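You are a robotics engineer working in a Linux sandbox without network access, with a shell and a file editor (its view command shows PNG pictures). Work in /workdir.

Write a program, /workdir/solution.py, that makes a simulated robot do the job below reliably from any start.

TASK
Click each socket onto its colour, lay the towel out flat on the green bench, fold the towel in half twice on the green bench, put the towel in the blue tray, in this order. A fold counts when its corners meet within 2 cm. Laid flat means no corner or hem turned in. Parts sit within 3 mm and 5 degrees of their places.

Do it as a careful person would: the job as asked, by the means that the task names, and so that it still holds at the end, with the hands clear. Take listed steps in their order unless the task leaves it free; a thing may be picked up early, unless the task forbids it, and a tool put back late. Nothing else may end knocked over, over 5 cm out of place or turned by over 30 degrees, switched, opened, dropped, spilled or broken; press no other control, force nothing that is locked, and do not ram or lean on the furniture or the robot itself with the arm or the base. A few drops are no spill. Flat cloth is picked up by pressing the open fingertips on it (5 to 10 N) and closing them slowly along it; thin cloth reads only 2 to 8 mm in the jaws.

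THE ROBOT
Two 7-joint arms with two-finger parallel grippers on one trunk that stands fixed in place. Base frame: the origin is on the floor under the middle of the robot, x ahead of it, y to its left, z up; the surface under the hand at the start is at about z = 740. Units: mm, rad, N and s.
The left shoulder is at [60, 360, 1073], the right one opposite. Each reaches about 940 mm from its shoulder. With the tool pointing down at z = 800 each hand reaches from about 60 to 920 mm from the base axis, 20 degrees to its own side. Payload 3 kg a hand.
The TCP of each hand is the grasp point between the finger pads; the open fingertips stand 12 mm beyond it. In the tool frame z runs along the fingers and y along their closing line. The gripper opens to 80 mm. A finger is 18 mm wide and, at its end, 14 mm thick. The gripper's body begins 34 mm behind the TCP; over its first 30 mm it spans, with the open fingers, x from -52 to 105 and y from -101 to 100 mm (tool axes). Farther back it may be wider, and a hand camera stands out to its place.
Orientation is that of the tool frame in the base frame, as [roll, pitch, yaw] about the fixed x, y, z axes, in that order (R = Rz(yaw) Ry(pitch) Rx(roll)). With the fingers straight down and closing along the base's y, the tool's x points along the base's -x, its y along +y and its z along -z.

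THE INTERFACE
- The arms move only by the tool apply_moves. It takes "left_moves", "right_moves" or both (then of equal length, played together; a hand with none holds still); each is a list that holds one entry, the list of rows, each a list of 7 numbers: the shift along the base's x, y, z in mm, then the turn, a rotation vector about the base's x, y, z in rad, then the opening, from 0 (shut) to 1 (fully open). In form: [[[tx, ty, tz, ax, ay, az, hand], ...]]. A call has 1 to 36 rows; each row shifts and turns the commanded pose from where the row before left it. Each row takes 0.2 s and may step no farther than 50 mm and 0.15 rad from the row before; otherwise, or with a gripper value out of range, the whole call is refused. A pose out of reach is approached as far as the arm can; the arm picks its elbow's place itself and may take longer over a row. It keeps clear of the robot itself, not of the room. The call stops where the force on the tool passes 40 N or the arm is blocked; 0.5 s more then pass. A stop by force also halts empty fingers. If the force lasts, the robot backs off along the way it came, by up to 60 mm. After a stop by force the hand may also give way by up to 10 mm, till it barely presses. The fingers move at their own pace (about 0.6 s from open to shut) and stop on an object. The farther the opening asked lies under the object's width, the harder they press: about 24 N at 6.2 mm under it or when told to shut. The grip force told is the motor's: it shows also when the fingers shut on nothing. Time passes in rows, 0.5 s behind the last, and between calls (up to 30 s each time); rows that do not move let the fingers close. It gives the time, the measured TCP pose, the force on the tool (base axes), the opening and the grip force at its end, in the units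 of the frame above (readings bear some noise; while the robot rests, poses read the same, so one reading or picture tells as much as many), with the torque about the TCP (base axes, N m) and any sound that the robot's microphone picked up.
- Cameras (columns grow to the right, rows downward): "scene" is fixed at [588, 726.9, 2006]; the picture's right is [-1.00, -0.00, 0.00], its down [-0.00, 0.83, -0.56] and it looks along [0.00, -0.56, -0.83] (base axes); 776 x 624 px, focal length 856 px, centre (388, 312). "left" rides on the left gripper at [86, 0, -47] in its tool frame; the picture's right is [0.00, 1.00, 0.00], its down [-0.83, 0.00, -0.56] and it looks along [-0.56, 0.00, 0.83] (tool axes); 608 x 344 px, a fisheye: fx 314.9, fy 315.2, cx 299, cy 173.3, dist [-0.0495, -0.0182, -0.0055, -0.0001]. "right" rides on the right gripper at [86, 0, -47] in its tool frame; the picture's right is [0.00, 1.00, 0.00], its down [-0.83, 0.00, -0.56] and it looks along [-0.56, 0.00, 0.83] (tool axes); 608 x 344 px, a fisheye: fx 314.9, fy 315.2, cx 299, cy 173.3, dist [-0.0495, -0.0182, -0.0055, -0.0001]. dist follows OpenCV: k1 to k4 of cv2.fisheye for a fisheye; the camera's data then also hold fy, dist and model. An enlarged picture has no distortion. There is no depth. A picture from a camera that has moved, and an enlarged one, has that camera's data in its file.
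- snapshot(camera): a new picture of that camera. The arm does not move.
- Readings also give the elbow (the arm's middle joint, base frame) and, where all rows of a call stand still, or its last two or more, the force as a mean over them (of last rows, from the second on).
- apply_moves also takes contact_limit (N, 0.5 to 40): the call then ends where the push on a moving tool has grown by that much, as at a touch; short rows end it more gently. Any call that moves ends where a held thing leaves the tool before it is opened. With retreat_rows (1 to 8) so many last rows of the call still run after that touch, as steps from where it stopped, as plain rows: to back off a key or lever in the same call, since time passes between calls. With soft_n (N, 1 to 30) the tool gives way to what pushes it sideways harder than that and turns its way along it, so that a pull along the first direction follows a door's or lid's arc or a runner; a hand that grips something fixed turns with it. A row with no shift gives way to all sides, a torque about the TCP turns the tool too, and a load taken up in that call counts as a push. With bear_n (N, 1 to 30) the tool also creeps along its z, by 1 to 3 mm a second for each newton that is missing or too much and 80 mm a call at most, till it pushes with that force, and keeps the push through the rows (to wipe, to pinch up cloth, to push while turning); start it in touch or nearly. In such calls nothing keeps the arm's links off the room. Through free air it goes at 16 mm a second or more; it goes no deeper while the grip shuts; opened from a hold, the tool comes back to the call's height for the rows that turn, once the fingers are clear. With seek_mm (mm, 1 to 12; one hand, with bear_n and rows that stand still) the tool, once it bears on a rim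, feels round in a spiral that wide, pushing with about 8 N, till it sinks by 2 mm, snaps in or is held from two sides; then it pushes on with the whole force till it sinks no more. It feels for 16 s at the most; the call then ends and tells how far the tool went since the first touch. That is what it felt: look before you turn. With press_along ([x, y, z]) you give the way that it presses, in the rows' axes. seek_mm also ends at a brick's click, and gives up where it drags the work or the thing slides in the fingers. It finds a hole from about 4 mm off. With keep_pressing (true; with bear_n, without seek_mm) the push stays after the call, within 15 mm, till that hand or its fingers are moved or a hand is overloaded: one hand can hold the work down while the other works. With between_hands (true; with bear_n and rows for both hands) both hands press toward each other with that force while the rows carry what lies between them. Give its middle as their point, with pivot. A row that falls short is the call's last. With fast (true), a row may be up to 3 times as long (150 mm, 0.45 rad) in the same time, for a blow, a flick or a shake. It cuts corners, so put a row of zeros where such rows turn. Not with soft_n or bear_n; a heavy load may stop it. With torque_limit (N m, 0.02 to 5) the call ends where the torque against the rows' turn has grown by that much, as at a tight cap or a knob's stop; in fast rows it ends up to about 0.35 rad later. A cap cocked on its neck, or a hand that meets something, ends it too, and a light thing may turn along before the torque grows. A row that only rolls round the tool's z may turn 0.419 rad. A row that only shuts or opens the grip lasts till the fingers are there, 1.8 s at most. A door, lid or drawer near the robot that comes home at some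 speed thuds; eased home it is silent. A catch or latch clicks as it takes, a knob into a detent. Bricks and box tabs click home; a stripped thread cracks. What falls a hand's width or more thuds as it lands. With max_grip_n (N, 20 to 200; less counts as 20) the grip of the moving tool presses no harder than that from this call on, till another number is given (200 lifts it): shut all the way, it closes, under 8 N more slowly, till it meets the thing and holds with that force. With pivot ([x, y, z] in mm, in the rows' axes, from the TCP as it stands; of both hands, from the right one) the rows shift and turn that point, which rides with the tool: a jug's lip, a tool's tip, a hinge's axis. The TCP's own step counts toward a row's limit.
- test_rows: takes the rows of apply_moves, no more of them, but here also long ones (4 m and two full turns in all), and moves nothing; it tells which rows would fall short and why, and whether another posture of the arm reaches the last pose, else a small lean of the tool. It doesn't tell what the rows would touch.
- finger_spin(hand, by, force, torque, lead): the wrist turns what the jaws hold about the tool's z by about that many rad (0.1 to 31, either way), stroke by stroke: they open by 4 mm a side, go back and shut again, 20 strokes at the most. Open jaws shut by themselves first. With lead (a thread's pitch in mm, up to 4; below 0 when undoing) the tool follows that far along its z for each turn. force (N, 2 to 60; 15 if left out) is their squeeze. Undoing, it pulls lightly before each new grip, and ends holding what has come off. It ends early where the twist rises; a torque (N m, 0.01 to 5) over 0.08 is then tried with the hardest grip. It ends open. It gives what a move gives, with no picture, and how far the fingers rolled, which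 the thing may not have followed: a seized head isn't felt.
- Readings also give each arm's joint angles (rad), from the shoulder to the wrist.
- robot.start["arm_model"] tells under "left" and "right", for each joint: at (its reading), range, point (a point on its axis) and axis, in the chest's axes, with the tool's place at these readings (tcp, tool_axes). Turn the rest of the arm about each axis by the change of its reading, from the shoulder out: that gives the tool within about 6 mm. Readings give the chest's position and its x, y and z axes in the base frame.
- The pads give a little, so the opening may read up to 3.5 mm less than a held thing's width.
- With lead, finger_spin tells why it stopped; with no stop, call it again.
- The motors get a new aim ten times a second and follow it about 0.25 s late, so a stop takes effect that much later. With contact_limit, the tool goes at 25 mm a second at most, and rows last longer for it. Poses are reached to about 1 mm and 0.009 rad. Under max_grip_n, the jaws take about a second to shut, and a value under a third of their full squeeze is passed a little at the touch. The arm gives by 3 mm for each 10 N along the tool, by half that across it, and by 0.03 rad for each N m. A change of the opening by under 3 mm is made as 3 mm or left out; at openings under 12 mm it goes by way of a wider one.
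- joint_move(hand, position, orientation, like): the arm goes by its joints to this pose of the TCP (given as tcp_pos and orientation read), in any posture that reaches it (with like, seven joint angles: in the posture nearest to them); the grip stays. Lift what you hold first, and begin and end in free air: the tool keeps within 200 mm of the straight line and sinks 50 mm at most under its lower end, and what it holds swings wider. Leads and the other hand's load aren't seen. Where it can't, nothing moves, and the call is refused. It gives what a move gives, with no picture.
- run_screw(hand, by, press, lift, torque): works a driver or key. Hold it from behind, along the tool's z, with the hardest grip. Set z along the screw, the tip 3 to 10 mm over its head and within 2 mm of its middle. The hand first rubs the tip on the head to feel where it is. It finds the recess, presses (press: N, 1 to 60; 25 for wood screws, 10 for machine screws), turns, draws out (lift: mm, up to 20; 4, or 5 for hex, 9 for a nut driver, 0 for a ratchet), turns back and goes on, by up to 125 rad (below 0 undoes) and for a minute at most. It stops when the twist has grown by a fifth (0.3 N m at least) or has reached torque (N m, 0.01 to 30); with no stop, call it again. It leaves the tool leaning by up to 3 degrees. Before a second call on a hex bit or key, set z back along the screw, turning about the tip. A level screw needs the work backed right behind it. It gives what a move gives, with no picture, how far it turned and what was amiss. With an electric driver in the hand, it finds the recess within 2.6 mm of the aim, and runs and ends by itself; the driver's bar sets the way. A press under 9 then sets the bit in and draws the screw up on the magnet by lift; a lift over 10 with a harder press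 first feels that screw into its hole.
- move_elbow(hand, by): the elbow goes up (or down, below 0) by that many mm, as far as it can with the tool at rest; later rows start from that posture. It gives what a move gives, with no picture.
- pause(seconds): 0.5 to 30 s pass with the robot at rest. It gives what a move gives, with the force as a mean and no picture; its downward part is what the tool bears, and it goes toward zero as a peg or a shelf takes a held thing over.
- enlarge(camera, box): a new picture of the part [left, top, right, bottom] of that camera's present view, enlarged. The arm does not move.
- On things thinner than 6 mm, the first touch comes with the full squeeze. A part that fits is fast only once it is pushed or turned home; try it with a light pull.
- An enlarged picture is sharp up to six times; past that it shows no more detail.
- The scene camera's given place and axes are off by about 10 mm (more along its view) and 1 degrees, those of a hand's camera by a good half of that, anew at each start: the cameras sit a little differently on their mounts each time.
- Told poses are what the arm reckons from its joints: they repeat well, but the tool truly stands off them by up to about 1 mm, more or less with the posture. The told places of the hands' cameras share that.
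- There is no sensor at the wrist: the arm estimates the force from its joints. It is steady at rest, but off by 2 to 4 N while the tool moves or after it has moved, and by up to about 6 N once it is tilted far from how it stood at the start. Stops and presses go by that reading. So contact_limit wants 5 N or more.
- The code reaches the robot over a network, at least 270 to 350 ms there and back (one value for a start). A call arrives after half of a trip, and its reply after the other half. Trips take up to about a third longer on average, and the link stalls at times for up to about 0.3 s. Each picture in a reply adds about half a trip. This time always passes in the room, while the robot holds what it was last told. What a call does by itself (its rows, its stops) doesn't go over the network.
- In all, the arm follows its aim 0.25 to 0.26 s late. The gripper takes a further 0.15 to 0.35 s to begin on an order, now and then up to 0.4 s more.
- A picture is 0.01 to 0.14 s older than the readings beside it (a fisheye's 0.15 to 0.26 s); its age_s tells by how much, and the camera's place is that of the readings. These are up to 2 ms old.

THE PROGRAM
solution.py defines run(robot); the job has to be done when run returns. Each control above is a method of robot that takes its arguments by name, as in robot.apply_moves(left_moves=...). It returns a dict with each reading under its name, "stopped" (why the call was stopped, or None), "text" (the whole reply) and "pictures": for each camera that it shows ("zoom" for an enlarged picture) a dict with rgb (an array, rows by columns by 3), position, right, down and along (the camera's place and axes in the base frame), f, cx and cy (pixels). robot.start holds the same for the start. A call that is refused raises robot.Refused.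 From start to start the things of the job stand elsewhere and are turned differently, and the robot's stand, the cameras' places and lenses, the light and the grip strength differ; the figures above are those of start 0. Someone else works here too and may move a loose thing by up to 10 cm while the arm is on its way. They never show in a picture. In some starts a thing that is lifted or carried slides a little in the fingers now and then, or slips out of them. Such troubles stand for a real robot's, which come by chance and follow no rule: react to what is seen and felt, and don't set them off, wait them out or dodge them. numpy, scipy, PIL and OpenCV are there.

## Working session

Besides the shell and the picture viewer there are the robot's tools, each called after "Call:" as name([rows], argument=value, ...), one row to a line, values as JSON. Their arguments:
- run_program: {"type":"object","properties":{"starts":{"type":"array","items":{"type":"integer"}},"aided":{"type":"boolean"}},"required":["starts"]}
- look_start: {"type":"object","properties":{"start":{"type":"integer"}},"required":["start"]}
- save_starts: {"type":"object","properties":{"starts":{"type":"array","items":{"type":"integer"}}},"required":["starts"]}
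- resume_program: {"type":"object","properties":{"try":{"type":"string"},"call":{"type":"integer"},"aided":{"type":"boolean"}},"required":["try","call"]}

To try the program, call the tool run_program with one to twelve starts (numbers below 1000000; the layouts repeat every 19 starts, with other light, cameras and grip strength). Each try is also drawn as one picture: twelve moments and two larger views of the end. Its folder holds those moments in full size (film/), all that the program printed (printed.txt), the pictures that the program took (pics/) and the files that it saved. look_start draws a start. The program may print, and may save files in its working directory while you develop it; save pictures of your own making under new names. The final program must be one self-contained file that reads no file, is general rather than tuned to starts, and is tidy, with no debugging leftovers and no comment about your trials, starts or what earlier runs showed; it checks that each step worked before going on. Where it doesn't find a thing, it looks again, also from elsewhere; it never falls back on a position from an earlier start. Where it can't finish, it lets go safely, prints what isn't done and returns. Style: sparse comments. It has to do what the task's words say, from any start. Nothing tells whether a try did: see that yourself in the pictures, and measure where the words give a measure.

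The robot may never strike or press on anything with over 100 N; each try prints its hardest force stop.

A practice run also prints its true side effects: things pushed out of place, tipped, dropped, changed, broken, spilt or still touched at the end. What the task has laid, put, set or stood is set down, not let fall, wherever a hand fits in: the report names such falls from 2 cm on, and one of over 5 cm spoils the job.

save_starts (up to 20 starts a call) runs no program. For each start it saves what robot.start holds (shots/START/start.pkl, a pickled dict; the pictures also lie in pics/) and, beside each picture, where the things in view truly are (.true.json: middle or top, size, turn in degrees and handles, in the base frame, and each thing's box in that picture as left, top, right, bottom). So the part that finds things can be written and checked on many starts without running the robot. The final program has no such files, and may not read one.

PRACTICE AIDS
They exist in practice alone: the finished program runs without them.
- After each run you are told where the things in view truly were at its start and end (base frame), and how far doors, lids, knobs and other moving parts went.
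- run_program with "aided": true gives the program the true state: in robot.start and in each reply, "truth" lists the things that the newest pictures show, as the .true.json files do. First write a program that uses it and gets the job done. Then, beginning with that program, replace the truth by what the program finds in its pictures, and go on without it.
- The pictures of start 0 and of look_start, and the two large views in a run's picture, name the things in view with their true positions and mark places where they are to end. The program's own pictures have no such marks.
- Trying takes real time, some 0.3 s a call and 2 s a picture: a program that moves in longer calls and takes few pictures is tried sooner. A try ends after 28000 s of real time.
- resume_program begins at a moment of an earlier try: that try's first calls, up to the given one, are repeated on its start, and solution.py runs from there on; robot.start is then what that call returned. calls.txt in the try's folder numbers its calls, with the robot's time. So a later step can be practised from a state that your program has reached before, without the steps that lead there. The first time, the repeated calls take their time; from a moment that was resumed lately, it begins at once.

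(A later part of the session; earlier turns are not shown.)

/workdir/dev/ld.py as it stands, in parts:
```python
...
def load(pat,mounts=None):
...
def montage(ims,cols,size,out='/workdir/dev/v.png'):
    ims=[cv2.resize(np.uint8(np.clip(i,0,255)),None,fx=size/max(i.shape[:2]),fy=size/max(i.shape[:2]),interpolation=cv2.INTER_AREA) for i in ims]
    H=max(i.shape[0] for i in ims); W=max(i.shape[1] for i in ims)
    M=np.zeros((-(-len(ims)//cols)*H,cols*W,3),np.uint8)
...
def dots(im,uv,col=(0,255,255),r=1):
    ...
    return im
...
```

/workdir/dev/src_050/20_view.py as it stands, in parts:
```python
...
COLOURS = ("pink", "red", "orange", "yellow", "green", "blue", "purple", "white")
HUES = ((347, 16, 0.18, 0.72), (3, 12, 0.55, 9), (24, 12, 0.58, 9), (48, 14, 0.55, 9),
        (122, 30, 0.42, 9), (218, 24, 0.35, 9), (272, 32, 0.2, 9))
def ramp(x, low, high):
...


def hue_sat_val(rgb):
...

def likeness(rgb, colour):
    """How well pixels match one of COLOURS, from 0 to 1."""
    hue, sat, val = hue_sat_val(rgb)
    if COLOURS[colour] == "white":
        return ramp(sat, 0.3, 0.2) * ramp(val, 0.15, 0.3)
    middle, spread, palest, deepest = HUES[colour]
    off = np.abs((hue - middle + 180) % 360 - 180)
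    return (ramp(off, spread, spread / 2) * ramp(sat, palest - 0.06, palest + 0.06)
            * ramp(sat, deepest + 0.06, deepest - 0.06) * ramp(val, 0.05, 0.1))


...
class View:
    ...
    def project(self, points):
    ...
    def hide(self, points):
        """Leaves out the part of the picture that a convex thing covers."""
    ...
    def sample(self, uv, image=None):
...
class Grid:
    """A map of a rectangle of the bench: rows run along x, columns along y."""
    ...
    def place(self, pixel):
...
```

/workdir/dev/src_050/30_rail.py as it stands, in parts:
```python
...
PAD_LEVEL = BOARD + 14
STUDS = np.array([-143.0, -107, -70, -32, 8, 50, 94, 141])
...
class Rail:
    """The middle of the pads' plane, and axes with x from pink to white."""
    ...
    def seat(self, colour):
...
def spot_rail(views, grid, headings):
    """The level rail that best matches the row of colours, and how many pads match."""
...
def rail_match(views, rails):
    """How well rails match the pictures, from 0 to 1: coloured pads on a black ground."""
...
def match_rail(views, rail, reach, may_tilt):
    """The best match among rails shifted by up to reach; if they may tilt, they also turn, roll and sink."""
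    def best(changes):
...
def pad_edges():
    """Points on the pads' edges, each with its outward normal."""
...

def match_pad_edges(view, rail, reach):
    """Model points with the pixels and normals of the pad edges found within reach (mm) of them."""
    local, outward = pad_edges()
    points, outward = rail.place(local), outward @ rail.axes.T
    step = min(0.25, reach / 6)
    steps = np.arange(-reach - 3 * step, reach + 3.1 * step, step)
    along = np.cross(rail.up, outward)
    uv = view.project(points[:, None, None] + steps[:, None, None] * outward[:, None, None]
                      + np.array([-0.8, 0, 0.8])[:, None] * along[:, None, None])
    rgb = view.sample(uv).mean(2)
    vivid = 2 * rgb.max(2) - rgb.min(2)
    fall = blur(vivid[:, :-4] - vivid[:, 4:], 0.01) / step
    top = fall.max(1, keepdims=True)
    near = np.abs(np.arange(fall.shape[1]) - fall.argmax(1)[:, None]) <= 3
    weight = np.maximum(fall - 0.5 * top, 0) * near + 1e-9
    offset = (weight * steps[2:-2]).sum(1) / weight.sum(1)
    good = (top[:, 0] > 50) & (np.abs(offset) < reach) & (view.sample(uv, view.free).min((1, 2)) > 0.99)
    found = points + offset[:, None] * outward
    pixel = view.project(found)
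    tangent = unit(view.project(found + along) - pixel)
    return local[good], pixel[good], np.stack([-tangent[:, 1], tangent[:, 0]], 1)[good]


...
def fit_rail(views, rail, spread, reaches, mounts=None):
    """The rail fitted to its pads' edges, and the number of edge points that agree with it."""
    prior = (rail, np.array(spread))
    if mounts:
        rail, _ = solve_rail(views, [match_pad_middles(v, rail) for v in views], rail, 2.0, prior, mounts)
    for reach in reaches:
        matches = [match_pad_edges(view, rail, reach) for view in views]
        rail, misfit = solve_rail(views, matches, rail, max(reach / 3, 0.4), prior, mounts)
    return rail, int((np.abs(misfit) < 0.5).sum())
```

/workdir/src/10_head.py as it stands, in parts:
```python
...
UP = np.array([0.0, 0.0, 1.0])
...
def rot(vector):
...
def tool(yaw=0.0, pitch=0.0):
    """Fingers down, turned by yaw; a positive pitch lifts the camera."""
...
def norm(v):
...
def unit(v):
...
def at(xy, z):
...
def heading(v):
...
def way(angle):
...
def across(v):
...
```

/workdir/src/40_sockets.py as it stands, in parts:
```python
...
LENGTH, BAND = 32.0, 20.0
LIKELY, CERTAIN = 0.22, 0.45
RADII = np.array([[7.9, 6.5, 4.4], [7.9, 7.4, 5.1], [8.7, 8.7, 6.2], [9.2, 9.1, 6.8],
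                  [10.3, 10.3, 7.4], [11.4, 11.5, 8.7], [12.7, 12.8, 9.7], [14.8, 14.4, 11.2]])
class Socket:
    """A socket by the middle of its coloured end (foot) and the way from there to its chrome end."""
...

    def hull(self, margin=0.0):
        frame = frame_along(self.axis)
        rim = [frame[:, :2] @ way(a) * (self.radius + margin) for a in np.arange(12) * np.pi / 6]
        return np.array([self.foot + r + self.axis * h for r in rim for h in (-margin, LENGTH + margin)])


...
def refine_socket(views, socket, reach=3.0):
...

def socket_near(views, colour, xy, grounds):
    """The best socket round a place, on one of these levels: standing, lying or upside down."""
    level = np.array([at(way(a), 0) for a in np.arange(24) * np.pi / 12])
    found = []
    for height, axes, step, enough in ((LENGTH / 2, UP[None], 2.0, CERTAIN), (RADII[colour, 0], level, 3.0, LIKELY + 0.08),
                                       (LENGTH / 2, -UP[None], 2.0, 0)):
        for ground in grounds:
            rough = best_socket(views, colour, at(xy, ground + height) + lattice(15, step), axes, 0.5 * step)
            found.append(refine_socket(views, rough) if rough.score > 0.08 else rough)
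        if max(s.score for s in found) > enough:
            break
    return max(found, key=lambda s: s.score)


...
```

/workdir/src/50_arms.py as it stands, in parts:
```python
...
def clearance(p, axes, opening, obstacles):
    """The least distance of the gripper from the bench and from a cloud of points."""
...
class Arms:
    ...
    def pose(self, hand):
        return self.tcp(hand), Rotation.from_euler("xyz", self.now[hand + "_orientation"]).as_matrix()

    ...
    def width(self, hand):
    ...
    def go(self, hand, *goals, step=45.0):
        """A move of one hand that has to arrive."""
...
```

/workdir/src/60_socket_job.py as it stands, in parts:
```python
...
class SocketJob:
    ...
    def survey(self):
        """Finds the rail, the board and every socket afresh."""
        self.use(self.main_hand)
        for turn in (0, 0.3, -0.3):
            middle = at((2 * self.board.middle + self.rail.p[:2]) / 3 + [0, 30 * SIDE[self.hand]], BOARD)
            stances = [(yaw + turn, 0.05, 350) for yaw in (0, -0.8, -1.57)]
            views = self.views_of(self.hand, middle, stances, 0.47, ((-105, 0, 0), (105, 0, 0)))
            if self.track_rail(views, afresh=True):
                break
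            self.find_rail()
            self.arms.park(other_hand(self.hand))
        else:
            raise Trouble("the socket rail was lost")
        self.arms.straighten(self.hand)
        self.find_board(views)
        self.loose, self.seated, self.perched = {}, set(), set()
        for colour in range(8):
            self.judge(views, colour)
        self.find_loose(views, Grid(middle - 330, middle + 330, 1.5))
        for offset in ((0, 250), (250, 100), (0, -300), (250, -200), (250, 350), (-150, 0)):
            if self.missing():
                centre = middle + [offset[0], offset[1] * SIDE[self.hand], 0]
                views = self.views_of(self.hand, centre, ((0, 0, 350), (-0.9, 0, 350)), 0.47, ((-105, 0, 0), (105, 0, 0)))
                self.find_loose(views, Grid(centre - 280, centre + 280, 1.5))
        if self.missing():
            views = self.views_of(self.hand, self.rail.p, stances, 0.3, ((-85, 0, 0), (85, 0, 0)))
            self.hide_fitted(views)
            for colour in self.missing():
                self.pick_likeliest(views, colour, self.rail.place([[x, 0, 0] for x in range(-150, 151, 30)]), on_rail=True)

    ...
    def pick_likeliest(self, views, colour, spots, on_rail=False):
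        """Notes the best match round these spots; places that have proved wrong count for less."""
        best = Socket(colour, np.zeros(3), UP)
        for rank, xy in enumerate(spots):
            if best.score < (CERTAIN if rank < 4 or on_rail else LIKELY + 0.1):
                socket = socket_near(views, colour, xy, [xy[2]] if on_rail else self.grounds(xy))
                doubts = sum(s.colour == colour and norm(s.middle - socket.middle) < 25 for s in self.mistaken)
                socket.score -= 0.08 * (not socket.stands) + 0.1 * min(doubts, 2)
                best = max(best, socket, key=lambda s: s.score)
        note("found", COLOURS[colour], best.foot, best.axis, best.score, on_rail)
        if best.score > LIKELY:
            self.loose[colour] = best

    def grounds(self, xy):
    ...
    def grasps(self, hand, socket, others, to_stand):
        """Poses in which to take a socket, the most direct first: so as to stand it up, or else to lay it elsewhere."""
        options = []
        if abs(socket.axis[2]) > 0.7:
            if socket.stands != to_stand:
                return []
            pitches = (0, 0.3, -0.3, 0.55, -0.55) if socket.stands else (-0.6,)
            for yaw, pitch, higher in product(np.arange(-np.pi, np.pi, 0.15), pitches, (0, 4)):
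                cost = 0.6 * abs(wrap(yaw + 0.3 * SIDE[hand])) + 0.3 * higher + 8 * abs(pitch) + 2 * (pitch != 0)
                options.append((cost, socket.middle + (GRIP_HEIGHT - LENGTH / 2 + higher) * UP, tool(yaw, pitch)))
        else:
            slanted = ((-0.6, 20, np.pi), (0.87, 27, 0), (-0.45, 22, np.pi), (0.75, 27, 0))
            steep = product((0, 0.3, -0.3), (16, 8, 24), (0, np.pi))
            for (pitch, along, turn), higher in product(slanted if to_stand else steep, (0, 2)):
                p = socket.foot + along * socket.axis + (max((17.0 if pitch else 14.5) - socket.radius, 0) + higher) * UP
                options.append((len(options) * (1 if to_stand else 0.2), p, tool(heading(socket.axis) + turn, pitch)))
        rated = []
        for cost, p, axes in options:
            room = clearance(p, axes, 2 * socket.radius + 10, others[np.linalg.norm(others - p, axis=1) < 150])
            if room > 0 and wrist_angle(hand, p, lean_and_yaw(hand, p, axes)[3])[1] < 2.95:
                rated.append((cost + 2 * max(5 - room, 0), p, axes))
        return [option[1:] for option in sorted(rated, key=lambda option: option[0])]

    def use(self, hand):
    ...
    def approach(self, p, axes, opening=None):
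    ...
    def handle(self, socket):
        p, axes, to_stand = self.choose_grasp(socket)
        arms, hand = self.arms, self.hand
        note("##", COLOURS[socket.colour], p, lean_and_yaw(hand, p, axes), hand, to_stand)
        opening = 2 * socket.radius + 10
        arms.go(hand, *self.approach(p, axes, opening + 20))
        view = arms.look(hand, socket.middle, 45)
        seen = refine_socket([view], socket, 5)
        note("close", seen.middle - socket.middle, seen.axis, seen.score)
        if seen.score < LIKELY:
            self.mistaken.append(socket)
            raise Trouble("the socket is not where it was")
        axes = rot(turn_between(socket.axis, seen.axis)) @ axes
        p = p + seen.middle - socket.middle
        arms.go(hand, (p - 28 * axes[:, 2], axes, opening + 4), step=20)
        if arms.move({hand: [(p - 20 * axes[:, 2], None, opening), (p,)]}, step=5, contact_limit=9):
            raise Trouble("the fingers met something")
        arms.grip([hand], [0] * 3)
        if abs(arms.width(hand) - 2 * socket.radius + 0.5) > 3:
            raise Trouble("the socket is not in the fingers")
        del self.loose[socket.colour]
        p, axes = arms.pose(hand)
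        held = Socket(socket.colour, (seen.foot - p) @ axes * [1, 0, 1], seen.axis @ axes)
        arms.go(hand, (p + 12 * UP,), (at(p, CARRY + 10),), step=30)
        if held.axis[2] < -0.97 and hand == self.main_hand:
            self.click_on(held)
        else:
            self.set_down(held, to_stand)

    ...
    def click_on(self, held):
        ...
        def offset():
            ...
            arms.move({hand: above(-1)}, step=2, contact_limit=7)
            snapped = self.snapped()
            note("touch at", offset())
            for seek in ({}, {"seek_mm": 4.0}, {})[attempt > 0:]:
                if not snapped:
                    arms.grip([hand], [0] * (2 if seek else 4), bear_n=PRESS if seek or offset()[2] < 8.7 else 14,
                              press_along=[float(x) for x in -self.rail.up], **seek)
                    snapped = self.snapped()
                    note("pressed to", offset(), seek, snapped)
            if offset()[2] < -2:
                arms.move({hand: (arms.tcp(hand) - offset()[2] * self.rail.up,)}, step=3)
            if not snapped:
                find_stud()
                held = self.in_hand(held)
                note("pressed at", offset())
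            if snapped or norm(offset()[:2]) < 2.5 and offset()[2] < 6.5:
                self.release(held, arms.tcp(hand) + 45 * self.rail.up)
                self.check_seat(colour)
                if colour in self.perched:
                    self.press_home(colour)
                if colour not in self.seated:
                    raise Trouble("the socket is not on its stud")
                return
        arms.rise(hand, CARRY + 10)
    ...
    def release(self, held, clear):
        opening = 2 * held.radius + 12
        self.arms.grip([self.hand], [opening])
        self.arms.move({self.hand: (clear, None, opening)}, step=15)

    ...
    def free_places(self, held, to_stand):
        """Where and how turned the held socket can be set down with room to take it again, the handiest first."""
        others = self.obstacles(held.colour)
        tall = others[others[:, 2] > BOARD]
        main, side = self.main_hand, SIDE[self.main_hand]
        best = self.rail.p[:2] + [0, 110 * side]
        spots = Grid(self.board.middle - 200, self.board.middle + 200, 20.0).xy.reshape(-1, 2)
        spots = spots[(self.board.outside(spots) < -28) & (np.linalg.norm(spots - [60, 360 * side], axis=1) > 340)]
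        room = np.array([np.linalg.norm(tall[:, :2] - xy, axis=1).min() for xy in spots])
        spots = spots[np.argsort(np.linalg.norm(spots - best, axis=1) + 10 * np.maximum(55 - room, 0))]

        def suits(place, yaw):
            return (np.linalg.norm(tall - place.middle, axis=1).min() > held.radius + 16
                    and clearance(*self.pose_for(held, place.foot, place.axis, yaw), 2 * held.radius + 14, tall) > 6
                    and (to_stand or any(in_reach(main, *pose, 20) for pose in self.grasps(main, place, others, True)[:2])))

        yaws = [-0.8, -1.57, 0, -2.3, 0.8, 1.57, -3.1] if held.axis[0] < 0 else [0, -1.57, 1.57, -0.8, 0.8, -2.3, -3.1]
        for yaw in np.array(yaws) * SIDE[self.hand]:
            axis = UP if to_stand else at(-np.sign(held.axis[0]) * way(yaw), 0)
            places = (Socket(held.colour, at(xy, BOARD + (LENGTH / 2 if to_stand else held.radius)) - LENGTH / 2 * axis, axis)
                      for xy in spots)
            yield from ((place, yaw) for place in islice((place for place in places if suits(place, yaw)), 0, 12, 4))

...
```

```bash
cd /workdir; cat > dev/a1.py <<'E'
exec(open('/workdir/dev/ld.py').read())
import re
seen=set()
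for d in sorted(glob.glob('/workdir/runs/*'))[::-1]:
    st=d.split('start')[-1]
    if st in seen or not os.path.exists(d+'/log.txt'): continue
    L=open(d+'/log.txt').read()
    m=re.search(r'^rail \[([-\d.]+),([-\d.]+),([-\d.]+)\]',L,re.M)
    fs=sorted(glob.glob(d+'/v0[01]*_views_of.pkl'))
    if not m or len(fs)<12: continue
    seen.add(st)
    out=[]
    for f in (fs[0],fs[5]):
        try: v=load(f[len('/workdir/runs/'):-4])[0]
        except Exception as e: continue
        p=np.array([float(x) for x in m.groups()])
        rail,n=spot_rail([v],Grid(p-220,p+220,3.0),np.radians(np.arange(0,360,4.0)))
        s=''
        for c in (0,1,2,7):
            rgb=np.median(v.sample(v.project(rail.place([[STUDS[c]+x,y,0] for x in (-5,0,5) for y in (-12,12)]))[None])[0],0)
            h,sa,va=hue_sat_val(rgb[None]); s+=' %4.0f/%.2f/%.2f'%((h[0]+180)%360-180,sa[0],va[0])
        out.append(v.camera[0]+s)
    print(st.rjust(4),' | '.join(out))
E
timeout 500 python3 dev/a1.py
```

```text
 416 r   -8/0.34/0.84    2/0.65/0.56   21/0.77/0.68   37/0.10/0.79 | l   -4/0.37/0.72    4/0.62/0.68   24/0.72/0.93   59/0.11/0.79
 413 r    2/0.36/0.93    5/0.67/0.62   21/0.77/0.72   33/0.19/0.96 | l   -9/0.37/0.75    5/0.60/0.73   24/0.66/0.97   47/0.06/0.98
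 410 r   -6/0.33/0.77    3/0.61/0.56   22/0.79/0.57   39/0.12/0.69 | l  -12/0.35/0.74    2/0.68/0.58   24/0.73/0.89   47/0.06/0.95
 409 r  -20/0.33/0.96    2/0.75/0.79   28/0.80/0.97  147/0.04/0.95 | l  -19/0.34/0.89    2/0.77/0.72   28/0.81/0.88  121/0.03/0.79
 405 r   -7/0.40/0.85    3/0.82/0.70   25/0.87/0.85   33/0.14/0.76 | l  -13/0.36/0.84    3/0.79/0.74   27/0.84/0.93   52/0.06/0.54
 401 r   -7/0.33/0.79    4/0.67/0.62   25/0.82/0.55   74/0.12/0.34 | l  -12/0.33/0.72    3/0.71/0.44   25/0.78/0.70   80/0.09/0.33
 398 r  -23/0.25/0.76    1/0.59/0.52   25/0.75/0.59  164/0.07/0.81 | l  -17/0.37/0.63    1/0.57/0.63   24/0.70/0.84  119/0.02/0.90
 396 r  -10/0.33/0.70    3/0.69/0.48   23/0.75/0.66   51/0.07/0.68 | l  -19/0.34/0.60    1/0.54/0.69   25/0.68/0.88  160/0.04/0.86
 393 r  -14/0.29/0.80    2/0.62/0.52   22/0.72/0.60   77/0.04/0.79 | l  -14/0.36/0.55    1/0.52/0.59   23/0.68/0.81   93/0.04/0.81
 383 r   -9/0.29/0.85    4/0.60/0.59   24/0.79/0.64   55/0.08/0.86 | l  -11/0.35/0.66    4/0.59/0.67   25/0.69/0.92   72/0.04/0.96
 381 r   -8/0.38/0.83    3/0.79/0.68   26/0.83/0.83   42/0.09/0.87 | l   -8/0.37/0.95    3/0.79/0.81   26/0.82/0.96   40/0.12/0.47
 380 r   -5/0.46/0.88    3/0.81/0.70   21/0.85/0.86   22/0.22/0.92 | l  -23/0.33/0.84    2/0.74/0.67   27/0.79/0.84  168/0.04/0.69
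 417 r  -13/0.30/0.98    2/0.59/0.72   22/0.77/0.77   31/0.06/0.97 | l  -13/0.36/0.70    2/0.61/0.68   25/0.69/0.92   49/0.04/0.95
 414 r  -21/0.30/0.88   -0/0.57/0.63   22/0.74/0.69   57/0.01/0.80 | l  -23/0.37/0.61   -1/0.60/0.56   22/0.66/0.78 -155/0.02/0.81
 408 r   -9/0.21/1.00    4/0.60/0.74   24/0.77/0.75   64/0.02/1.00 | l  -10/0.38/0.89    3/0.61/0.88   31/0.60/1.00   51/0.00/1.00
 406 r   -8/0.32/0.78    2/0.66/0.52   23/0.78/0.59   42/0.09/0.82 | l  -10/0.39/0.55    3/0.62/0.58   24/0.72/0.80   55/0.05/0.81
 403 r  -11/0.30/0.82    3/0.63/0.55   24/0.81/0.56   58/0.05/0.82 | l  -14/0.39/0.59    2/0.63/0.55   24/0.70/0.86   61/0.05/0.43
 402 r  -34/0.20/1.00   -1/0.57/0.69   24/0.73/0.77  151/0.00/1.00 | l  -18/0.33/0.69    2/0.55/0.76   27/0.65/1.00 -148/0.00/1.00
 400 r  -19/0.28/0.99    3/0.75/0.90   31/0.75/1.00   73/0.00/1.00 | l  -15/0.33/0.78    3/0.75/0.77   28/0.78/0.93   77/0.04/0.84
 390 r   -8/0.38/0.83    4/0.80/0.69   26/0.84/0.84   49/0.11/0.77 | l   -8/0.37/0.92    4/0.80/0.75   26/0.84/0.92   51/0.11/0.82
 388 r  -15/0.26/0.86    3/0.55/0.61   25/0.75/0.66  109/0.05/0.95 | l   -7/0.35/0.60    4/0.62/0.60   24/0.72/0.85   62/0.07/0.89
 387 r  -15/0.28/0.88    2/0.64/0.57   23/0.75/0.66   93/0.04/0.96 | l  -10/0.40/0.74    3/0.63/0.76   26/0.70/0.99   49/0.01/1.00
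 385 r  -12/0.30/0.88    2/0.52/0.66   22/0.75/0.60   48/0.06/0.68 | l  -14/0.39/0.48    2/0.63/0.44   23/0.71/0.71   46/0.07/0.37
 384 r  -12/0.25/0.93    4/0.57/0.69   23/0.69/0.71   73/0.02/0.95 | l  -11/0.33/0.87    4/0.54/0.88   30/0.59/1.00   94/0.00/1.00
 382 r  -19/0.34/0.71    1/0.67/0.56   24/0.79/0.55  143/0.23/0.21 | l  -15/0.37/0.69    2/0.70/0.54   25/0.78/0.83   71/0.03/0.88
  97 r  -13/0.35/0.81    2/0.66/0.63   23/0.78/0.61   60/0.07/0.52 | l  -15/0.34/0.96    3/0.70/0.65   26/0.77/1.00   97/0.01/0.76
  78 r  -23/0.29/0.73    1/0.62/0.63   25/0.76/0.61 -179/0.06/0.48 | l  -14/0.34/0.57    3/0.68/0.55   25/0.76/0.93   80/0.02/0.93
  59 r  -12/0.33/0.86    3/0.66/0.70   24/0.78/0.60   49/0.04/0.95 | l    0/0.00/0.00    3/0.35/0.97   22/0.51/0.99   59/0.00/0.99
  40 r   -9/0.34/0.90    3/0.67/0.71   24/0.81/0.68   71/0.07/0.49 | l  -13/0.34/0.70    3/0.69/0.52   26/0.77/0.87   97/0.06/0.52
 211 r  -23/0.33/0.65    0/0.61/0.69   24/0.74/0.68 -179/0.01/0.99 | l  -21/0.35/0.74    2/0.69/0.54   25/0.76/0.89  -38/0.00/0.46
  21 r   -7/0.36/0.91    3/0.68/0.74   23/0.80/0.68   46/0.11/0.87 | l   -6/0.40/0.79    3/0.75/0.57   23/0.81/0.92   40/0.11/0.98
   2 r   -4/0.36/0.94    5/0.70/0.74   23/0.81/0.64   57/0.13/0.48 | l   -6/0.38/0.74    4/0.74/0.48   25/0.81/0.86   49/0.10/0.87
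 192 r  -17/0.34/0.83    2/0.65/0.64   23/0.78/0.62   84/0.05/0.51 | l  -13/0.38/0.65    3/0.72/0.46   25/0.80/0.75   86/0.08/0.40
 173 r  -11/0.33/0.92    3/0.66/0.70   24/0.79/0.67   68/0.07/0.51 | l   -3/0.38/0.79    4/0.76/0.54   24/0.82/0.85   64/0.16/0.48
 154 r  -14/0.31/0.80    3/0.66/0.63   25/0.79/0.59   99/0.05/0.89 | l   -8/0.36/0.75    4/0.74/0.49   24/0.80/0.81   43/0.09/0.82
 135 r   -4/0.37/0.88    4/0.70/0.74   22/0.81/0.66   39/0.15/0.83 | l   -4/0.38/0.74    4/0.75/0.46   24/0.81/0.80   41/0.16/0.54
 116 r  -21/0.33/0.75    1/0.66/0.66   23/0.78/0.59  117/0.02/0.72 | l  -22/0.32/0.74    1/0.69/0.45   24/0.76/0.75  166/0.03/0.50
   8 r  -10/0.25/0.92    4/0.54/0.67   24/0.74/0.69   81/0.04/0.97 | l  -11/0.32/0.61    4/0.58/0.61   26/0.66/0.85   89/0.03/0.88
   7 r   -7/0.26/0.97    4/0.63/0.64   24/0.75/0.73   62/0.03/1.00 | l   -6/0.39/0.62    5/0.62/0.67   25/0.68/0.94   50/0.05/0.96
   6 r  -19/0.35/0.75    2/0.77/0.60   27/0.83/0.74  151/0.03/0.70 | l  -15/0.44/0.44    3/0.77/0.51   26/0.82/0.73   49/0.06/0.51
   5 r  -10/0.28/0.84    4/0.51/0.59   23/0.74/0.60   61/0.06/0.62 | l   -6/0.37/0.55    5/0.62/0.55   25/0.72/0.82   55/0.09/0.82
   3 r  -13/0.29/0.93    3/0.55/0.68   23/0.73/0.72   75/0.05/0.95 | l  -13/0.36/0.68    3/0.62/0.60   24/0.71/0.88   68/0.05/0.94
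  18 r   -4/0.30/0.95    4/0.67/0.54   22/0.72/0.65   51/0.09/0.93 | l   -8/0.41/0.36    4/0.57/0.60   24/0.72/0.83   48/0.17/0.24
  14 r   -9/0.31/0.90    3/0.61/0.59   21/0.71/0.68   36/0.09/0.94 | l  -12/0.37/0.60    2/0.53/0.66   23/0.67/0.91   45/0.05/0.92
  12 r  -17/0.24/1.00    2/0.58/0.72   24/0.71/0.81   75/0.00/1.00 | l  -17/0.32/0.78    2/0.54/0.85   28/0.59/0.99 -177/0.01/1.00
  10 r  -24/0.37/0.67    1/0.76/0.53   25/0.81/0.68 -149/0.02/0.72 | l  -19/0.38/0.76    2/0.77/0.58   25/0.82/0.72   53/0.02/0.73
   1 r   -9/0.38/0.94    3/0.78/0.76   25/0.82/0.94   42/0.09/0.97 | l   -7/0.40/0.84    3/0.81/0.69   25/0.85/0.83   36/0.18/0.34
   0 r   -6/0.38/0.74    4/0.80/0.59   26/0.84/0.73   62/0.11/0.76 | l   -8/0.38/0.91    4/0.79/0.73   26/0.83/0.90   57/0.10/0.69
   9 r  -13/0.28/0.86    2/0.61/0.58   24/0.74/0.65   71/0.04/0.91 | l  -16/0.34/0.58    3/0.56/0.60   26/0.69/0.83  131/0.04/0.87
   4 r  -10/0.30/0.90    3/0.62/0.60   23/0.80/0.60   51/0.08/0.89 | l  -17/0.38/0.54    1/0.58/0.57   24/0.69/0.80  118/0.02/0.64
  16 r  -23/0.28/0.68    1/0.64/0.40   21/0.72/0.55 -171/0.02/0.76 | l  -16/0.38/0.53   -0/0.54/0.62   23/0.68/0.85  164/0.01/0.66
  13 r   -3/0.32/0.81    4/0.66/0.57   23/0.80/0.66   43/0.12/0.83 | l   -8/0.38/0.61    4/0.63/0.65   24/0.73/0.89   49/0.09/0.92
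  17 r  -14/0.28/0.89    2/0.55/0.60   24/0.76/0.62   87/0.04/0.59 | l  -12/0.37/0.60    3/0.59/0.60   25/0.69/0.86   86/0.04/0.91
  15 r  -16/0.24/0.95    2/0.53/0.62   23/0.70/0.72  146/0.00/1.00 | l  -19/0.32/0.61    2/0.51/0.74   27/0.58/0.95 -167/0.04/0.99
  11 r   -3/0.31/0.79    5/0.62/0.57   23/0.78/0.57   50/0.11/0.83 | l  -12/0.36/0.58    3/0.69/0.47   24/0.74/0.79   55/0.08/0.53
```

```bash
cd /workdir; python3 - <<'E'
import re
s=open('src/20_view.py').read()
s=s.replace('(347, 16, 0.18, 0.72)','(349, 24, 0.18, 0.72)')
s=s.replace('''    off = np.abs((hue - middle + 180) % 360 - 180)
''','''    off = np.abs((hue - middle + 180) % 360 - 180)
    if COLOURS[colour] == "pink":  # warm light brings it close to red, but it stays paler
        deepest = deepest - 0.22 * ramp((hue + 180) % 360 - 180, -9, -3)
''')
open('src/20_view.py','w').write(s)
E
sed -n 1,16p src/20_view.py; ls runs/057_start416 | grep -E 'v05[0-9]'; cat > dev/a1.py <<'E'
exec(open('/workdir/dev/ld.py').read())
vs=load('057_start416/v05[2-7]*')
rail=Rail(np.array([503.0,251.8,766]),rot([0,0,0.0]))
rail,n=spot_rail(vs,Grid(rail.p-220,rail.p+220,3.0),np.radians(np.arange(-10,10,1.0)))
for v in vs:
    for c in range(1,8): v.hide(Socket(c,rail.seat(c),rail.up).hull(1.5))
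rail,agree=fit_rail(vs,rail,[9,9,0.02,1e-4,1e-4,0.1],(3,3,2,1)); print(rail.p,agree,heading(rail.axes[:,0]))
v=load('057_start416/v060*')[0]
p=np.array(v.now['left_tcp_pos'])
for c in (1,2,3,4,5,7): v.hide(Socket(c,rail.seat(c),rail.up).hull(1.5))
v.hide(Socket(0,p-22*UP,UP).hull(1.5))
r1=match_rail([v],rail,8,False); print('match',r1.p-rail.p,rail_match([v],[rail,r1]))
r2,a=fit_rail([v],r1,[5,5,0.02,1e-4,1e-4,0.01],(3,1.5,1)); print(r2.p-rail.p,a,rail_match([v],[r2]))
r3,a=fit_rail([v],rail,[5,5,0.02,1e-4,1e-4,0.01],(3,1.5,1)); print(r3.p-rail.p,a,rail_match([v],[r3]))
im=np.uint8(v.img).copy()
dots(im,v.project(rail.place(pad_edges()[0])),(0,255,0),1); dots(im,match_pad_edges(v,rail,3)[1],(255,255,0),1)
h,w=im.shape[:2]; montage([im[int(h*.4):int(h*.85),int(w*.3):int(w*.75)]],1,900) if 0 else cv2.imwrite('dev/v.png',cv2.resize(im[int(h*.4):int(h*.85),int(w*.3):int(w*.75)],(900,900))[:,:,::-1])
for f in ('058','059'):
    u=load('057_start416/v%s*'%f)[0]
    if f=='058': print(refine_socket([u],Socket(0,np.array([575.5,329.8,752]),UP),5).score)
E
python3 dev/a1.py
```

```text
# ---------------------------------------------------------------- pictures

COLOURS = ("pink", "red", "orange", "yellow", "green", "blue", "purple", "white")
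HUES = ((349, 24, 0.18, 0.72), (3, 12, 0.55, 9), (24, 12, 0.58, 9), (48, 14, 0.55, 9),
        (122, 30, 0.42, 9), (218, 24, 0.35, 9), (272, 32, 0.2, 9))


def ramp(x, low, high):
    return np.clip((x - low) / (high - low), 0, 1)


def hue_sat_val(rgb):
    hsv = cv2.cvtColor(np.asarray(rgb, np.float32).reshape(-1, 1, 3) / 255, cv2.COLOR_RGB2HSV)
    return np.moveaxis(hsv.reshape(np.shape(rgb)), -1, 0)


v050_check_seat.pkl
v051_handle.pkl
v052_views_of.pkl
v053_views_of.pkl
v054_views_of.pkl
v055_views_of.pkl
v056_views_of.pkl
v057_views_of.pkl
v058_handle.pkl
v059_in_hand.pkl
[503.59 259.05 765.98] 274 -0.03276053762673545
match [-1.6 -6.4  0. ] [0.28 0.9 ]
[-2.44 -7.27  0.  ] 43 [0.82]
[0.14 0.9  0.  ] 24 [0.23]
0.46366864257582885
```

View /workdir/dev/v.png

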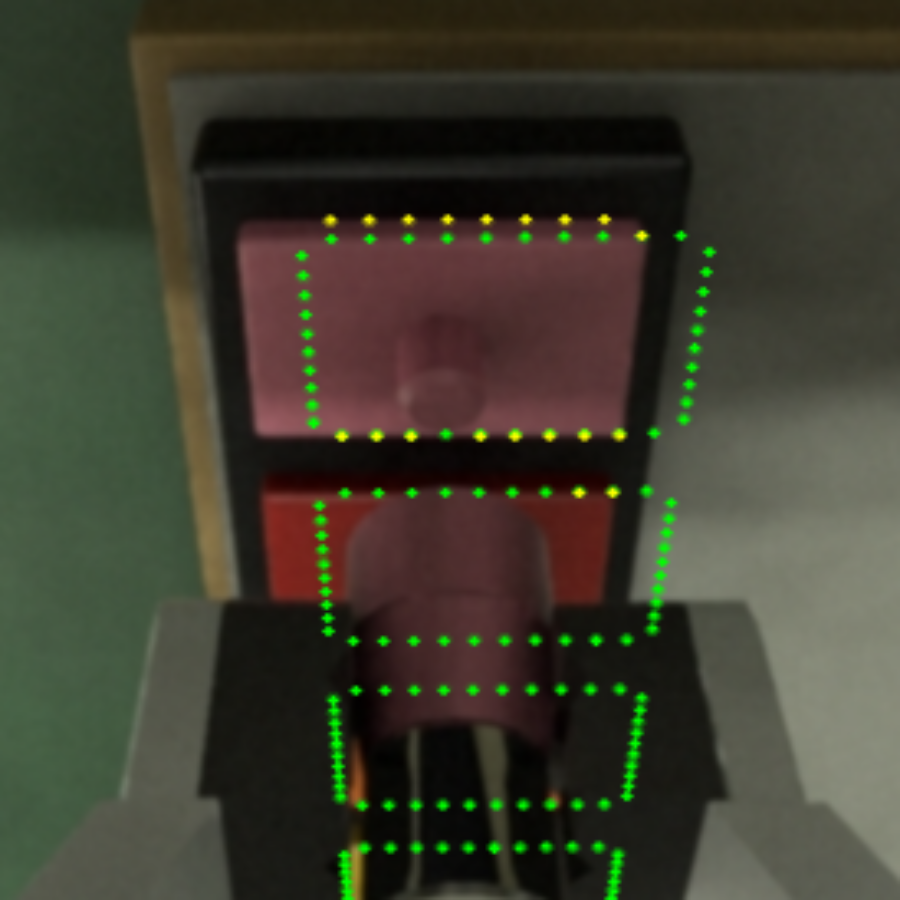

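```bash
cd /workdir; cat > dev/a1.py <<'E'
exec(open('/workdir/dev/ld.py').read())
import re
_m=match_pad_edges
FAR=[False]
def match_pad_edges(view,rail,reach):
    l,p,n=_m(view,rail,reach)
    if FAR[0]:
        local,outward=pad_edges()
        idx=[np.flatnonzero((local==q).all(1))[0] for q in l]
        k=((outward[idx]@rail.axes.T)*unit(view.p-rail.place(l))).sum(1)<0.3 if len(l) else []
        return l[k],p[k],n[k]
    return l,p,n
rows=[]
for d in sorted(glob.glob('/workdir/runs/057_*')):
    L=open(d+'/log.txt').read().split('\n')
    for i,l in enumerate(L):
        m=re.search(r'(v\d+_find_stud)',l)
        if not m or not L[i+1].startswith('track'): continue
        fin=None
        for k in L[i+2:i+14]:
            if k.startswith('pressed to') and k.endswith('True'): fin=eval(k.split()[2]); break
            if '_find_stud' in k: break
        if fin is None: continue
        col=[x for x in L[:i] if x.startswith('## ')][-1].split()[1]; c=COLOURS.index(col)
        v=load(d[len('/workdir/runs/'):]+'/'+m.group(1))[0]
        j=[k for k in L[i+2:i+14] if k.startswith('  #') and 'bear_n' in k][-1 if 0 else 0]
        p=np.array(v.now[v.camera+'_tcp_pos']); ax=Rotation.from_euler('xyz',v.now[v.camera+'_orientation']).as_matrix()
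        yaw=heading(-ax[:,0]); best=None
        for y in (yaw,yaw+np.pi):
            R=rot([0,0,y]); r=Rail(at(p-R[:,0]*STUDS[c],PAD_LEVEL),R); s=rail_match([v],[r])[0]
            if best is None or s>best[0]: best=(s,r)
        r=best[1]
        done=[COLOURS.index(x.split()[1]) for x in L[:i] if x.startswith('judge') and float(x.split()[3])>0.3]
        for k in set(done): v.hide(Socket(k,r.seat(k),r.up).hull(1.5))
        v.hide(Socket(c,p-22*UP,UP).hull(1.5))
        r=match_rail([v],r,8,False); out=[]
        for FAR[0] in (False,True):
            q,a=fit_rail([v],r,[5,5,0.02,1e-4,1e-4,0.01],(3,1.5,1)); out.append((q.seat(c),a))
        dx=(out[1][0]-out[0][0])@r.axes
        sg=np.sign(r.axes[0,0]*np.cos(yaw)+r.axes[1,0]*np.sin(yaw))
        rows.append((c,fin[0]*sg,dx[0]*sg,fin[1],dx[1],out[0][1],out[1][1]))
A=np.array(rows); print(len(A))
print('old x',A[:,1].mean(),A[:,1].std(),'new x',(A[:,1]-A[:,2]).mean(),(A[:,1]-A[:,2]).std(),'y',A[:,3].std(),(A[:,3]-A[:,4]).std())
print(A[np.abs(A[:,2])>0.6]); print(A[:,5].min(),np.sort(A[:,6])[:8])
E
timeout 500 python3 dev/a1.py
```

```text
94
old x 0.40191489361702126 0.9461537779242378 new x 0.19304316983882167 1.1502804410283474 y 1.6886679165179423 1.697109904282416
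[[ 1.    0.98  0.86  0.52  0.21 75.   66.  ]
 [ 7.   -1.42  4.28 -3.27 -0.01 11.   10.  ]
 [ 2.    0.48  0.77  0.43 -0.03 44.   39.  ]
 [ 0.    2.36  2.13 -0.37  0.   49.   43.  ]
 [ 0.    1.47  2.07 -1.12  0.01 69.   61.  ]
 [ 3.    2.5   1.61  2.75 -0.01 31.   34.  ]
 [ 0.   -2.54  1.04 -2.05  0.01 21.   11.  ]
 [ 5.   -0.79 -1.12  1.44  0.11 15.   13.  ]
 [ 6.   -0.03 -1.27  1.05  0.13 18.   10.  ]
 [ 1.   -2.    1.87  1.8  -0.7  22.   16.  ]
 [ 4.   -0.72 -1.85  1.08 -0.    8.    7.  ]
 [ 6.   -0.63  1.59 -0.78  0.75  5.    2.  ]
 [ 0.    2.7   2.25 -3.3   0.   66.   58.  ]
 [ 0.    2.08  2.27 -0.22  0.   57.   51.  ]]
0.0 [ 0.  2.  6.  7.  7. 10. 10. 11.]
```

```bash
cd /workdir; grep -v '^  #' runs/057_start401/log.txt | grep -vE '^judge.* 0\.[01][0-9]$|^found' | cut -c1-170 | head -60; echo; grep -v '^  #' runs/057_start409/log.txt | grep -E '^track|^rail|^spotted|TROUBLE|SOCK' | cut -c1-150 | head -40
```

```text
VARIANT 60 66
spotted [575.0,69.0,766.0] 4.52
board [476.0,168.0] 0.00 0.63
rail [570.9,66.6,763.5] [-0.3,-14.9,55.3] 1959 [0.76,-1.72,1.88,0.85,-0.26,0.55] [-0.0,-1.3,-6.2,0.1,0.2,0.7] 0.00
spotted [551.0,0.0,766.0] 3.31
spotted [557.0,6.0,766.0] 6.02
board [476.0,165.0] 0.00 0.48
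rail [548.2,2.9,758.8] [-4.5,-13.5,55.5] 2985 [-2.11,-3.59,2.16,0.4,0.04,0.37] [0.1,-2.5,-5.9,-0.1,-0.0,0.4] 0.61
track [0.82,-0.9,-0.68] [-4.4,-12.8,55.7] 1087 0.66
board [468.0,167.0] -1.50 0.82
## white [362.8,137.0,774.0] [0.0,-0.0,0.0,-0.29] left True
close [-0.75,0.5,0.0] [0.0,0.0,1.0] 0.43
in hand [0.2,-0.0,21.6] [0.2,0.0,21.6] [-0.0,-0.0,-1.0] 0.28
track [-0.85,1.04,0.0] [-4.4,-12.8,55.7] 93 0.85
touch at [0.04,0.41,2.17]
pressed to [1.26,0.19,-0.45] {} False
pressed to [5.6,0.5,-0.0] {'seek_mm': 4.0} False
pressed to [6.5,0.4,-1.0] {} False
track [3.86,-1.71,-0.0] [-4.4,-12.7,55.7] 43 0.61
in hand [0.2,-0.0,21.6] [8.9,0.0,24.4] [-0.42,-0.0,-0.91] 0.22
pressed at [4.7,1.2,-5.5]
in hand [8.9,0.0,24.4] [1.6,-0.0,20.3] [-0.07,-0.0,-1.0] 0.21
set down [-0.53,0.11,-1.17]
stands [610.7,122.3,752.0] [0.0,0.0,1.0] 0.45
## blue [306.1,187.2,774.0] [0.0,-0.0,0.0,-0.29] left True
close [-1.0,0.25,0.0] [0.0,0.0,1.0] 0.59
in hand [-0.3,-0.0,21.7] [-0.8,0.0,21.7] [-0.0,0.01,-1.0] 0.30
track [0.63,-2.99,0.01] [-4.6,-12.7,55.7] 108 0.88
touch at [-0.0,0.5,9.5]
pressed to [0.2,2.5,5.9] {} False
pressed to [5.2,-2.1,0.7] {'seek_mm': 4.0} False
pressed to [4.9,-2.3,-0.6] {} False
track [2.1,-4.6,-0.0] [-4.7,-12.7,55.7] 34 0.51
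in hand [-0.3,-0.0,21.7] [4.9,-0.0,26.2] [-0.39,0.01,-0.92] 0.27
pressed at [10.3,-2.3,-4.9]
in hand [4.9,-0.0,26.2] [-2.1,-0.0,22.8] [-0.07,0.01,-1.0] 0.36
track [-2.0,-5.2,-0.0] [-4.6,-12.7,55.7] 63 0.53
track [0.8,-5.7,-5.6] [-0.3,-0.3,57.3] 825 0.77
board [469.4,163.7] -1.50 0.65
in hand [-2.1,-0.0,22.8] [3.2,-0.0,26.1] [-0.33,0.01,-0.94] 0.25
set down [-0.85,-0.1,-2.19]
stands [549.4,100.7,752.0] [0.0,0.0,1.0] 0.55
## green [471.8,163.0,774.0] [0.0,-0.0,0.0,-0.29] left True
close [-1.25,0.0,0.0] [0.0,0.0,1.0] 0.57
in hand [-0.1,-0.0,22.8] [-0.6,0.0,22.8] [0.0,0.0,-1.0] 0.27
track [0.14,0.31,0.01] [-0.3,-0.3,57.3] 114 0.91
touch at [-0.1,0.3,9.6]
pressed to [-0.1,0.3,5.7] {} False
pressed to [-0.6,0.8,4.9] {'seek_mm': 4.0} False
pressed to [-0.57,0.88,1.38] {} True
track [-0.13,-0.47,0.02] [-0.3,-0.3,57.3] 177 0.91
judge green 1.00 0.53
## yellow [512.6,225.7,774.0] [0.0,-0.0,0.0,-0.29] left True
close [-0.5,0.25,0.0] [0.0,0.0,1.0] 0.55
in hand [0.0,0.0,21.7] [-0.5,-0.0,22.2] [-0.0,0.01,-1.0] 0.26
track [-0.12,0.25,0.02] [-0.3,-0.3,57.3] 109 0.85
touch at [-0.2,0.6,9.9]
pressed to [-0.6,0.6,5.8] {} False
pressed to [2.5,2.75,1.74] {'seek_mm': 4.0} True
track [3.41,-0.13,0.02] [-0.3,-0.3,57.3] 206 0.92

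spotted [584.0,129.0,766.0] 7.18
rail [584.6,118.7,764.6] [0.3,-10.9,56.3] 3257 [-6.1,0.2,9.1,-0.2,-0.0,0.1] [2.91,0.73,-2.19,0.02,-0.14,-0.08] 0.60
track [-0.03,-0.29,-0.52] [0.2,-11.0,56.2] 1511 0.75
track [-0.01,-0.03,-0.0] [0.1,-11.0,56.2] 108 0.88
track [2.12,1.85,0.0] [-0.1,-11.0,56.2] 86 0.92
track [-0.16,1.03,0.0] [-0.3,-11.0,56.2] 87 0.92
track [0.05,0.36,0.0] [-0.4,-11.0,56.2] 116 0.92
track [9.8,-6.2,-0.0] [-0.5,-11.0,56.2] 13 0.44
track [3.41,-0.55,-0.0] [-0.5,-11.0,56.2] 14 0.50
track [2.8,19.0,1.9] [0.0,-0.0,57.3] 773 0.77
track [0.1,0.08,-0.01] [0.0,-0.0,57.3] 108 0.89
track [-0.02,-0.33,-0.01] [0.0,-0.0,57.3] 165 0.88
track [0.22,0.17,-0.01] [0.0,-0.0,57.3] 103 0.86
track [0.09,-0.19,-0.01] [0.0,-0.0,57.3] 157 0.83
track [0.22,-0.09,-0.01] [0.0,-0.0,57.3] 83 0.88
track [0.07,-0.06,-0.01] [0.0,-0.0,57.3] 170 0.82
track [-0.08,0.15,-0.01] [0.0,-0.0,57.3] 66 0.89
track [0.14,-0.08,-0.01] [-0.0,-0.0,57.3] 149 0.79
track [-3.7,-0.32,-0.0] [-0.0,0.0,57.3] 20 0.59
track [0.26,-0.07,-0.0] [-0.0,0.0,57.3] 73 0.69
track [1.64,0.39,-0.01] [-0.0,-0.0,57.3] 74 0.91
track [0.34,-0.12,-0.01] [0.0,-0.0,57.3] 93 0.88
track [-0.53,0.38,-0.0] [0.0,-0.0,57.3] 80 0.90
track [0.65,-0.54,-0.0] [0.0,-0.0,57.3] 79 0.90
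track [0.5,0.65,0.06] [0.0,0.0,57.3] 629 0.91
SOCKETS done 458.00
```

```bash
cd /workdir; python3 - <<'E'
def sub(f,a,b,n=1):
    s=open(f).read(); assert s.count(a)>=1,(f,a); open(f,'w').write(s.replace(a,b) if n==0 else s.replace(a,b,n))
f='src/30_rail.py'
sub(f,'def match_pad_edges(view, rail, reach):\n    """Model points with the pixels and normals of the pad edges found within reach (mm) of them."""',
 'def match_pad_edges(view, rail, reach, alone):\n    """Model points with the pixels and normals of the pad edges found within reach (mm) of them.\n\n    An edge that faces the camera shows double, with the pad\'s side; a view that stands alone leaves it out.\n    """')
sub(f,'''    found = points + offset''','''    if alone:
        good &= (outward * unit(view.p - points)).sum(1) < 0.3
    found = points + offset''')
sub(f,'match_pad_edges(view, rail, reach) for view in views]','match_pad_edges(view, rail, reach, len(views) == 1) for view in views]')
f='src/40_sockets.py'
sub(f,'''    def hull(self, margin=0.0):''','''    def span(self, closing=(0, 1, 0)):
        """Its width between fingers that close along this line."""
        return LENGTH if abs(self.axis @ closing) > 0.7 else 2 * self.radius

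    def hull(self, margin=0.0):''')
sub(f,'''def socket_near(views, colour, xy, grounds):
    """The best socket round a place, on one of these levels: standing, lying or upside down."""
    level = np.array([at(way(a), 0) for a in np.arange(24) * np.pi / 12])
    found = []
    for height, axes, step, enough in ((LENGTH / 2, UP[None], 2.0, CERTAIN), (RADII[colour, 0], level, 3.0, LIKELY + 0.08),
                                       (LENGTH / 2, -UP[None], 2.0, 0)):
''','''def socket_near(views, colour, xy, grounds, may_lean=False):
    """The best socket round a place, on one of these levels: standing, lying or upside down."""
    level = np.array([at(way(a), 0) for a in np.arange(24) * np.pi / 12])
    kinds = [(LENGTH / 2, UP[None], 2.0, CERTAIN), (RADII[colour, 0], level, 3.0, LIKELY + 0.08), (LENGTH / 2, -UP[None], 2.0, LIKELY)]
    if may_lean:
        kinds += [(LENGTH / 2 + 3, unit(level[::2] * slant + UP), 2.5, CERTAIN) for slant in (0.25, 0.45, 0.7)]
    found = []
    for height, axes, step, enough in kinds:
''')
f='src/60_socket_job.py'
sub(f,'socket_near(views, colour, xy, [xy[2]] if on_rail else self.grounds(xy))','socket_near(views, colour, xy, [xy[2]] if on_rail else self.grounds(xy), on_rail)')
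sub(f,'''self.rail.place([[x, 0, 0] for x in range(-150, 151, 30)]), on_rail=True)''','''self.rail.place([[x, 0, 0] for x in (STUDS[colour], *range(-150, 151, 30))]), True)''')
sub(f,'''                options.append((len(options) * (1 if to_stand else 0.2), p, tool(heading(socket.axis) + turn, pitch)))
        rated = []
        for cost, p, axes in options:
            room = clearance(p, axes, 2 * socket.radius + 10, others''','''                options.append((len(options) * (1 if to_stand else 0.2), p, tool(heading(socket.axis) + turn, pitch)))
            by_ends = [] if to_stand else product((0, 0.3, -0.3), (0, 4, -4), (np.pi / 2, -np.pi / 2))
            for pitch, aside, turn in by_ends:
                p = socket.middle + at(aside * across(socket.axis), max((17.0 if pitch else 14.5) - socket.radius, 0))
                options.append((len(options) * 0.2 + 5, p, tool(heading(socket.axis) + turn, pitch)))
        rated = []
        for cost, p, axes in options:
            room = clearance(p, axes, socket.span(axes[:, 1]) + 10, others''')
sub(f,'''        opening = 2 * socket.radius + 10
        arms.go(hand, *self.approach(p, axes, opening + 20))''','''        span = socket.span(axes[:, 1])
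        opening = span + 10
        arms.go(hand, *self.approach(p, axes, opening + 20))''')
sub(f,'abs(arms.width(hand) - 2 * socket.radius + 0.5) > 3','abs(arms.width(hand) - span + 0.5) > 3')
sub(f,'''        held = Socket(socket.colour, (seen.foot - p) @ axes * [1, 0, 1], seen.axis @ axes)
''','''        axis = unit(seen.axis @ axes * ([0, 1, 0] if span == LENGTH else [1, 0, 1]))
        held = Socket(socket.colour, (seen.middle - p) @ axes * [1, 0, 1] - LENGTH / 2 * axis, axis)
''')
sub(f,'''            if snapped or norm(offset()[:2]) < 2.5 and offset()[2] < 6.5:''','''            if snapped or norm(offset()[:2]) < 2.5 and offset()[2] < 6.5 and arms.pose(hand)[1] @ held.axis @ self.rail.up > 0.985:''')
sub(f,'opening = 2 * held.radius + 12','opening = held.span() + 12')
sub(f,'place.axis, yaw), 2 * held.radius + 14, tall)','place.axis, yaw), held.span() + 14, tall)')
sub(f,'axis = UP if to_stand else at(-np.sign(held.axis[0]) * way(yaw), 0)','axis = UP if to_stand else unit(at(tool(yaw) @ held.axis, 0))')
E
cat dev/dry.py | head -60
```

```text
exec(open('/workdir/dev/mock.py').read())
log=[]
def note(*a): log.append(a)
for n in map(int,sys.argv[1:] or range(19)):
    job=make_job(n); print('layout',n,job.middle,job.near_edge,round(job.left_limit),job.tray.place.middle)
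    def survey(poly):
        def f():
            job.views_round0(job.middle,350); return painted(poly)
        return f
    for off,ang in (((0,0),0),((20,0),0.1),((-20,0),-0.1)):
      try:
        sq=Rectangle(job.middle+off,ang,[187,187]).outline(); T=painted(sq)
        log.clear(); job.spread(T,False); print('   ',[l[:2] for l in log if '##' in l[0]]) if log[0][1]!=-1 else 0; job.spread(painted(Rectangle(job.middle+off,ang,[100,187]).outline()),True); job.survey=survey(sq); job.survey(); log.clear()
        job.drag(T,np.array([80.,0]))
        for k in range(4):
            log.clear(); job.sweep(T,k)
            if not log: print('   no sweep',T.corners[k])
        job.survey=survey(Rectangle(np.array([max(job.near_edge+222,490),job.left_limit-240])+off,heading(FIRST_LAY)+ang/2,[93,187]).outline()); S=job.fold_once(T)
        job.survey=survey(Rectangle(np.array([job.near_edge+215,job.middle[1]+40])+off,heading(SECOND_LAY),[93,93]).outline()); P=job.fold_again(S)
        job.put_in_tray(P)
      except Trouble as e: print('   TROUBLE',off,e,[l[0] for l in log][-1:]); job.let_go()
```

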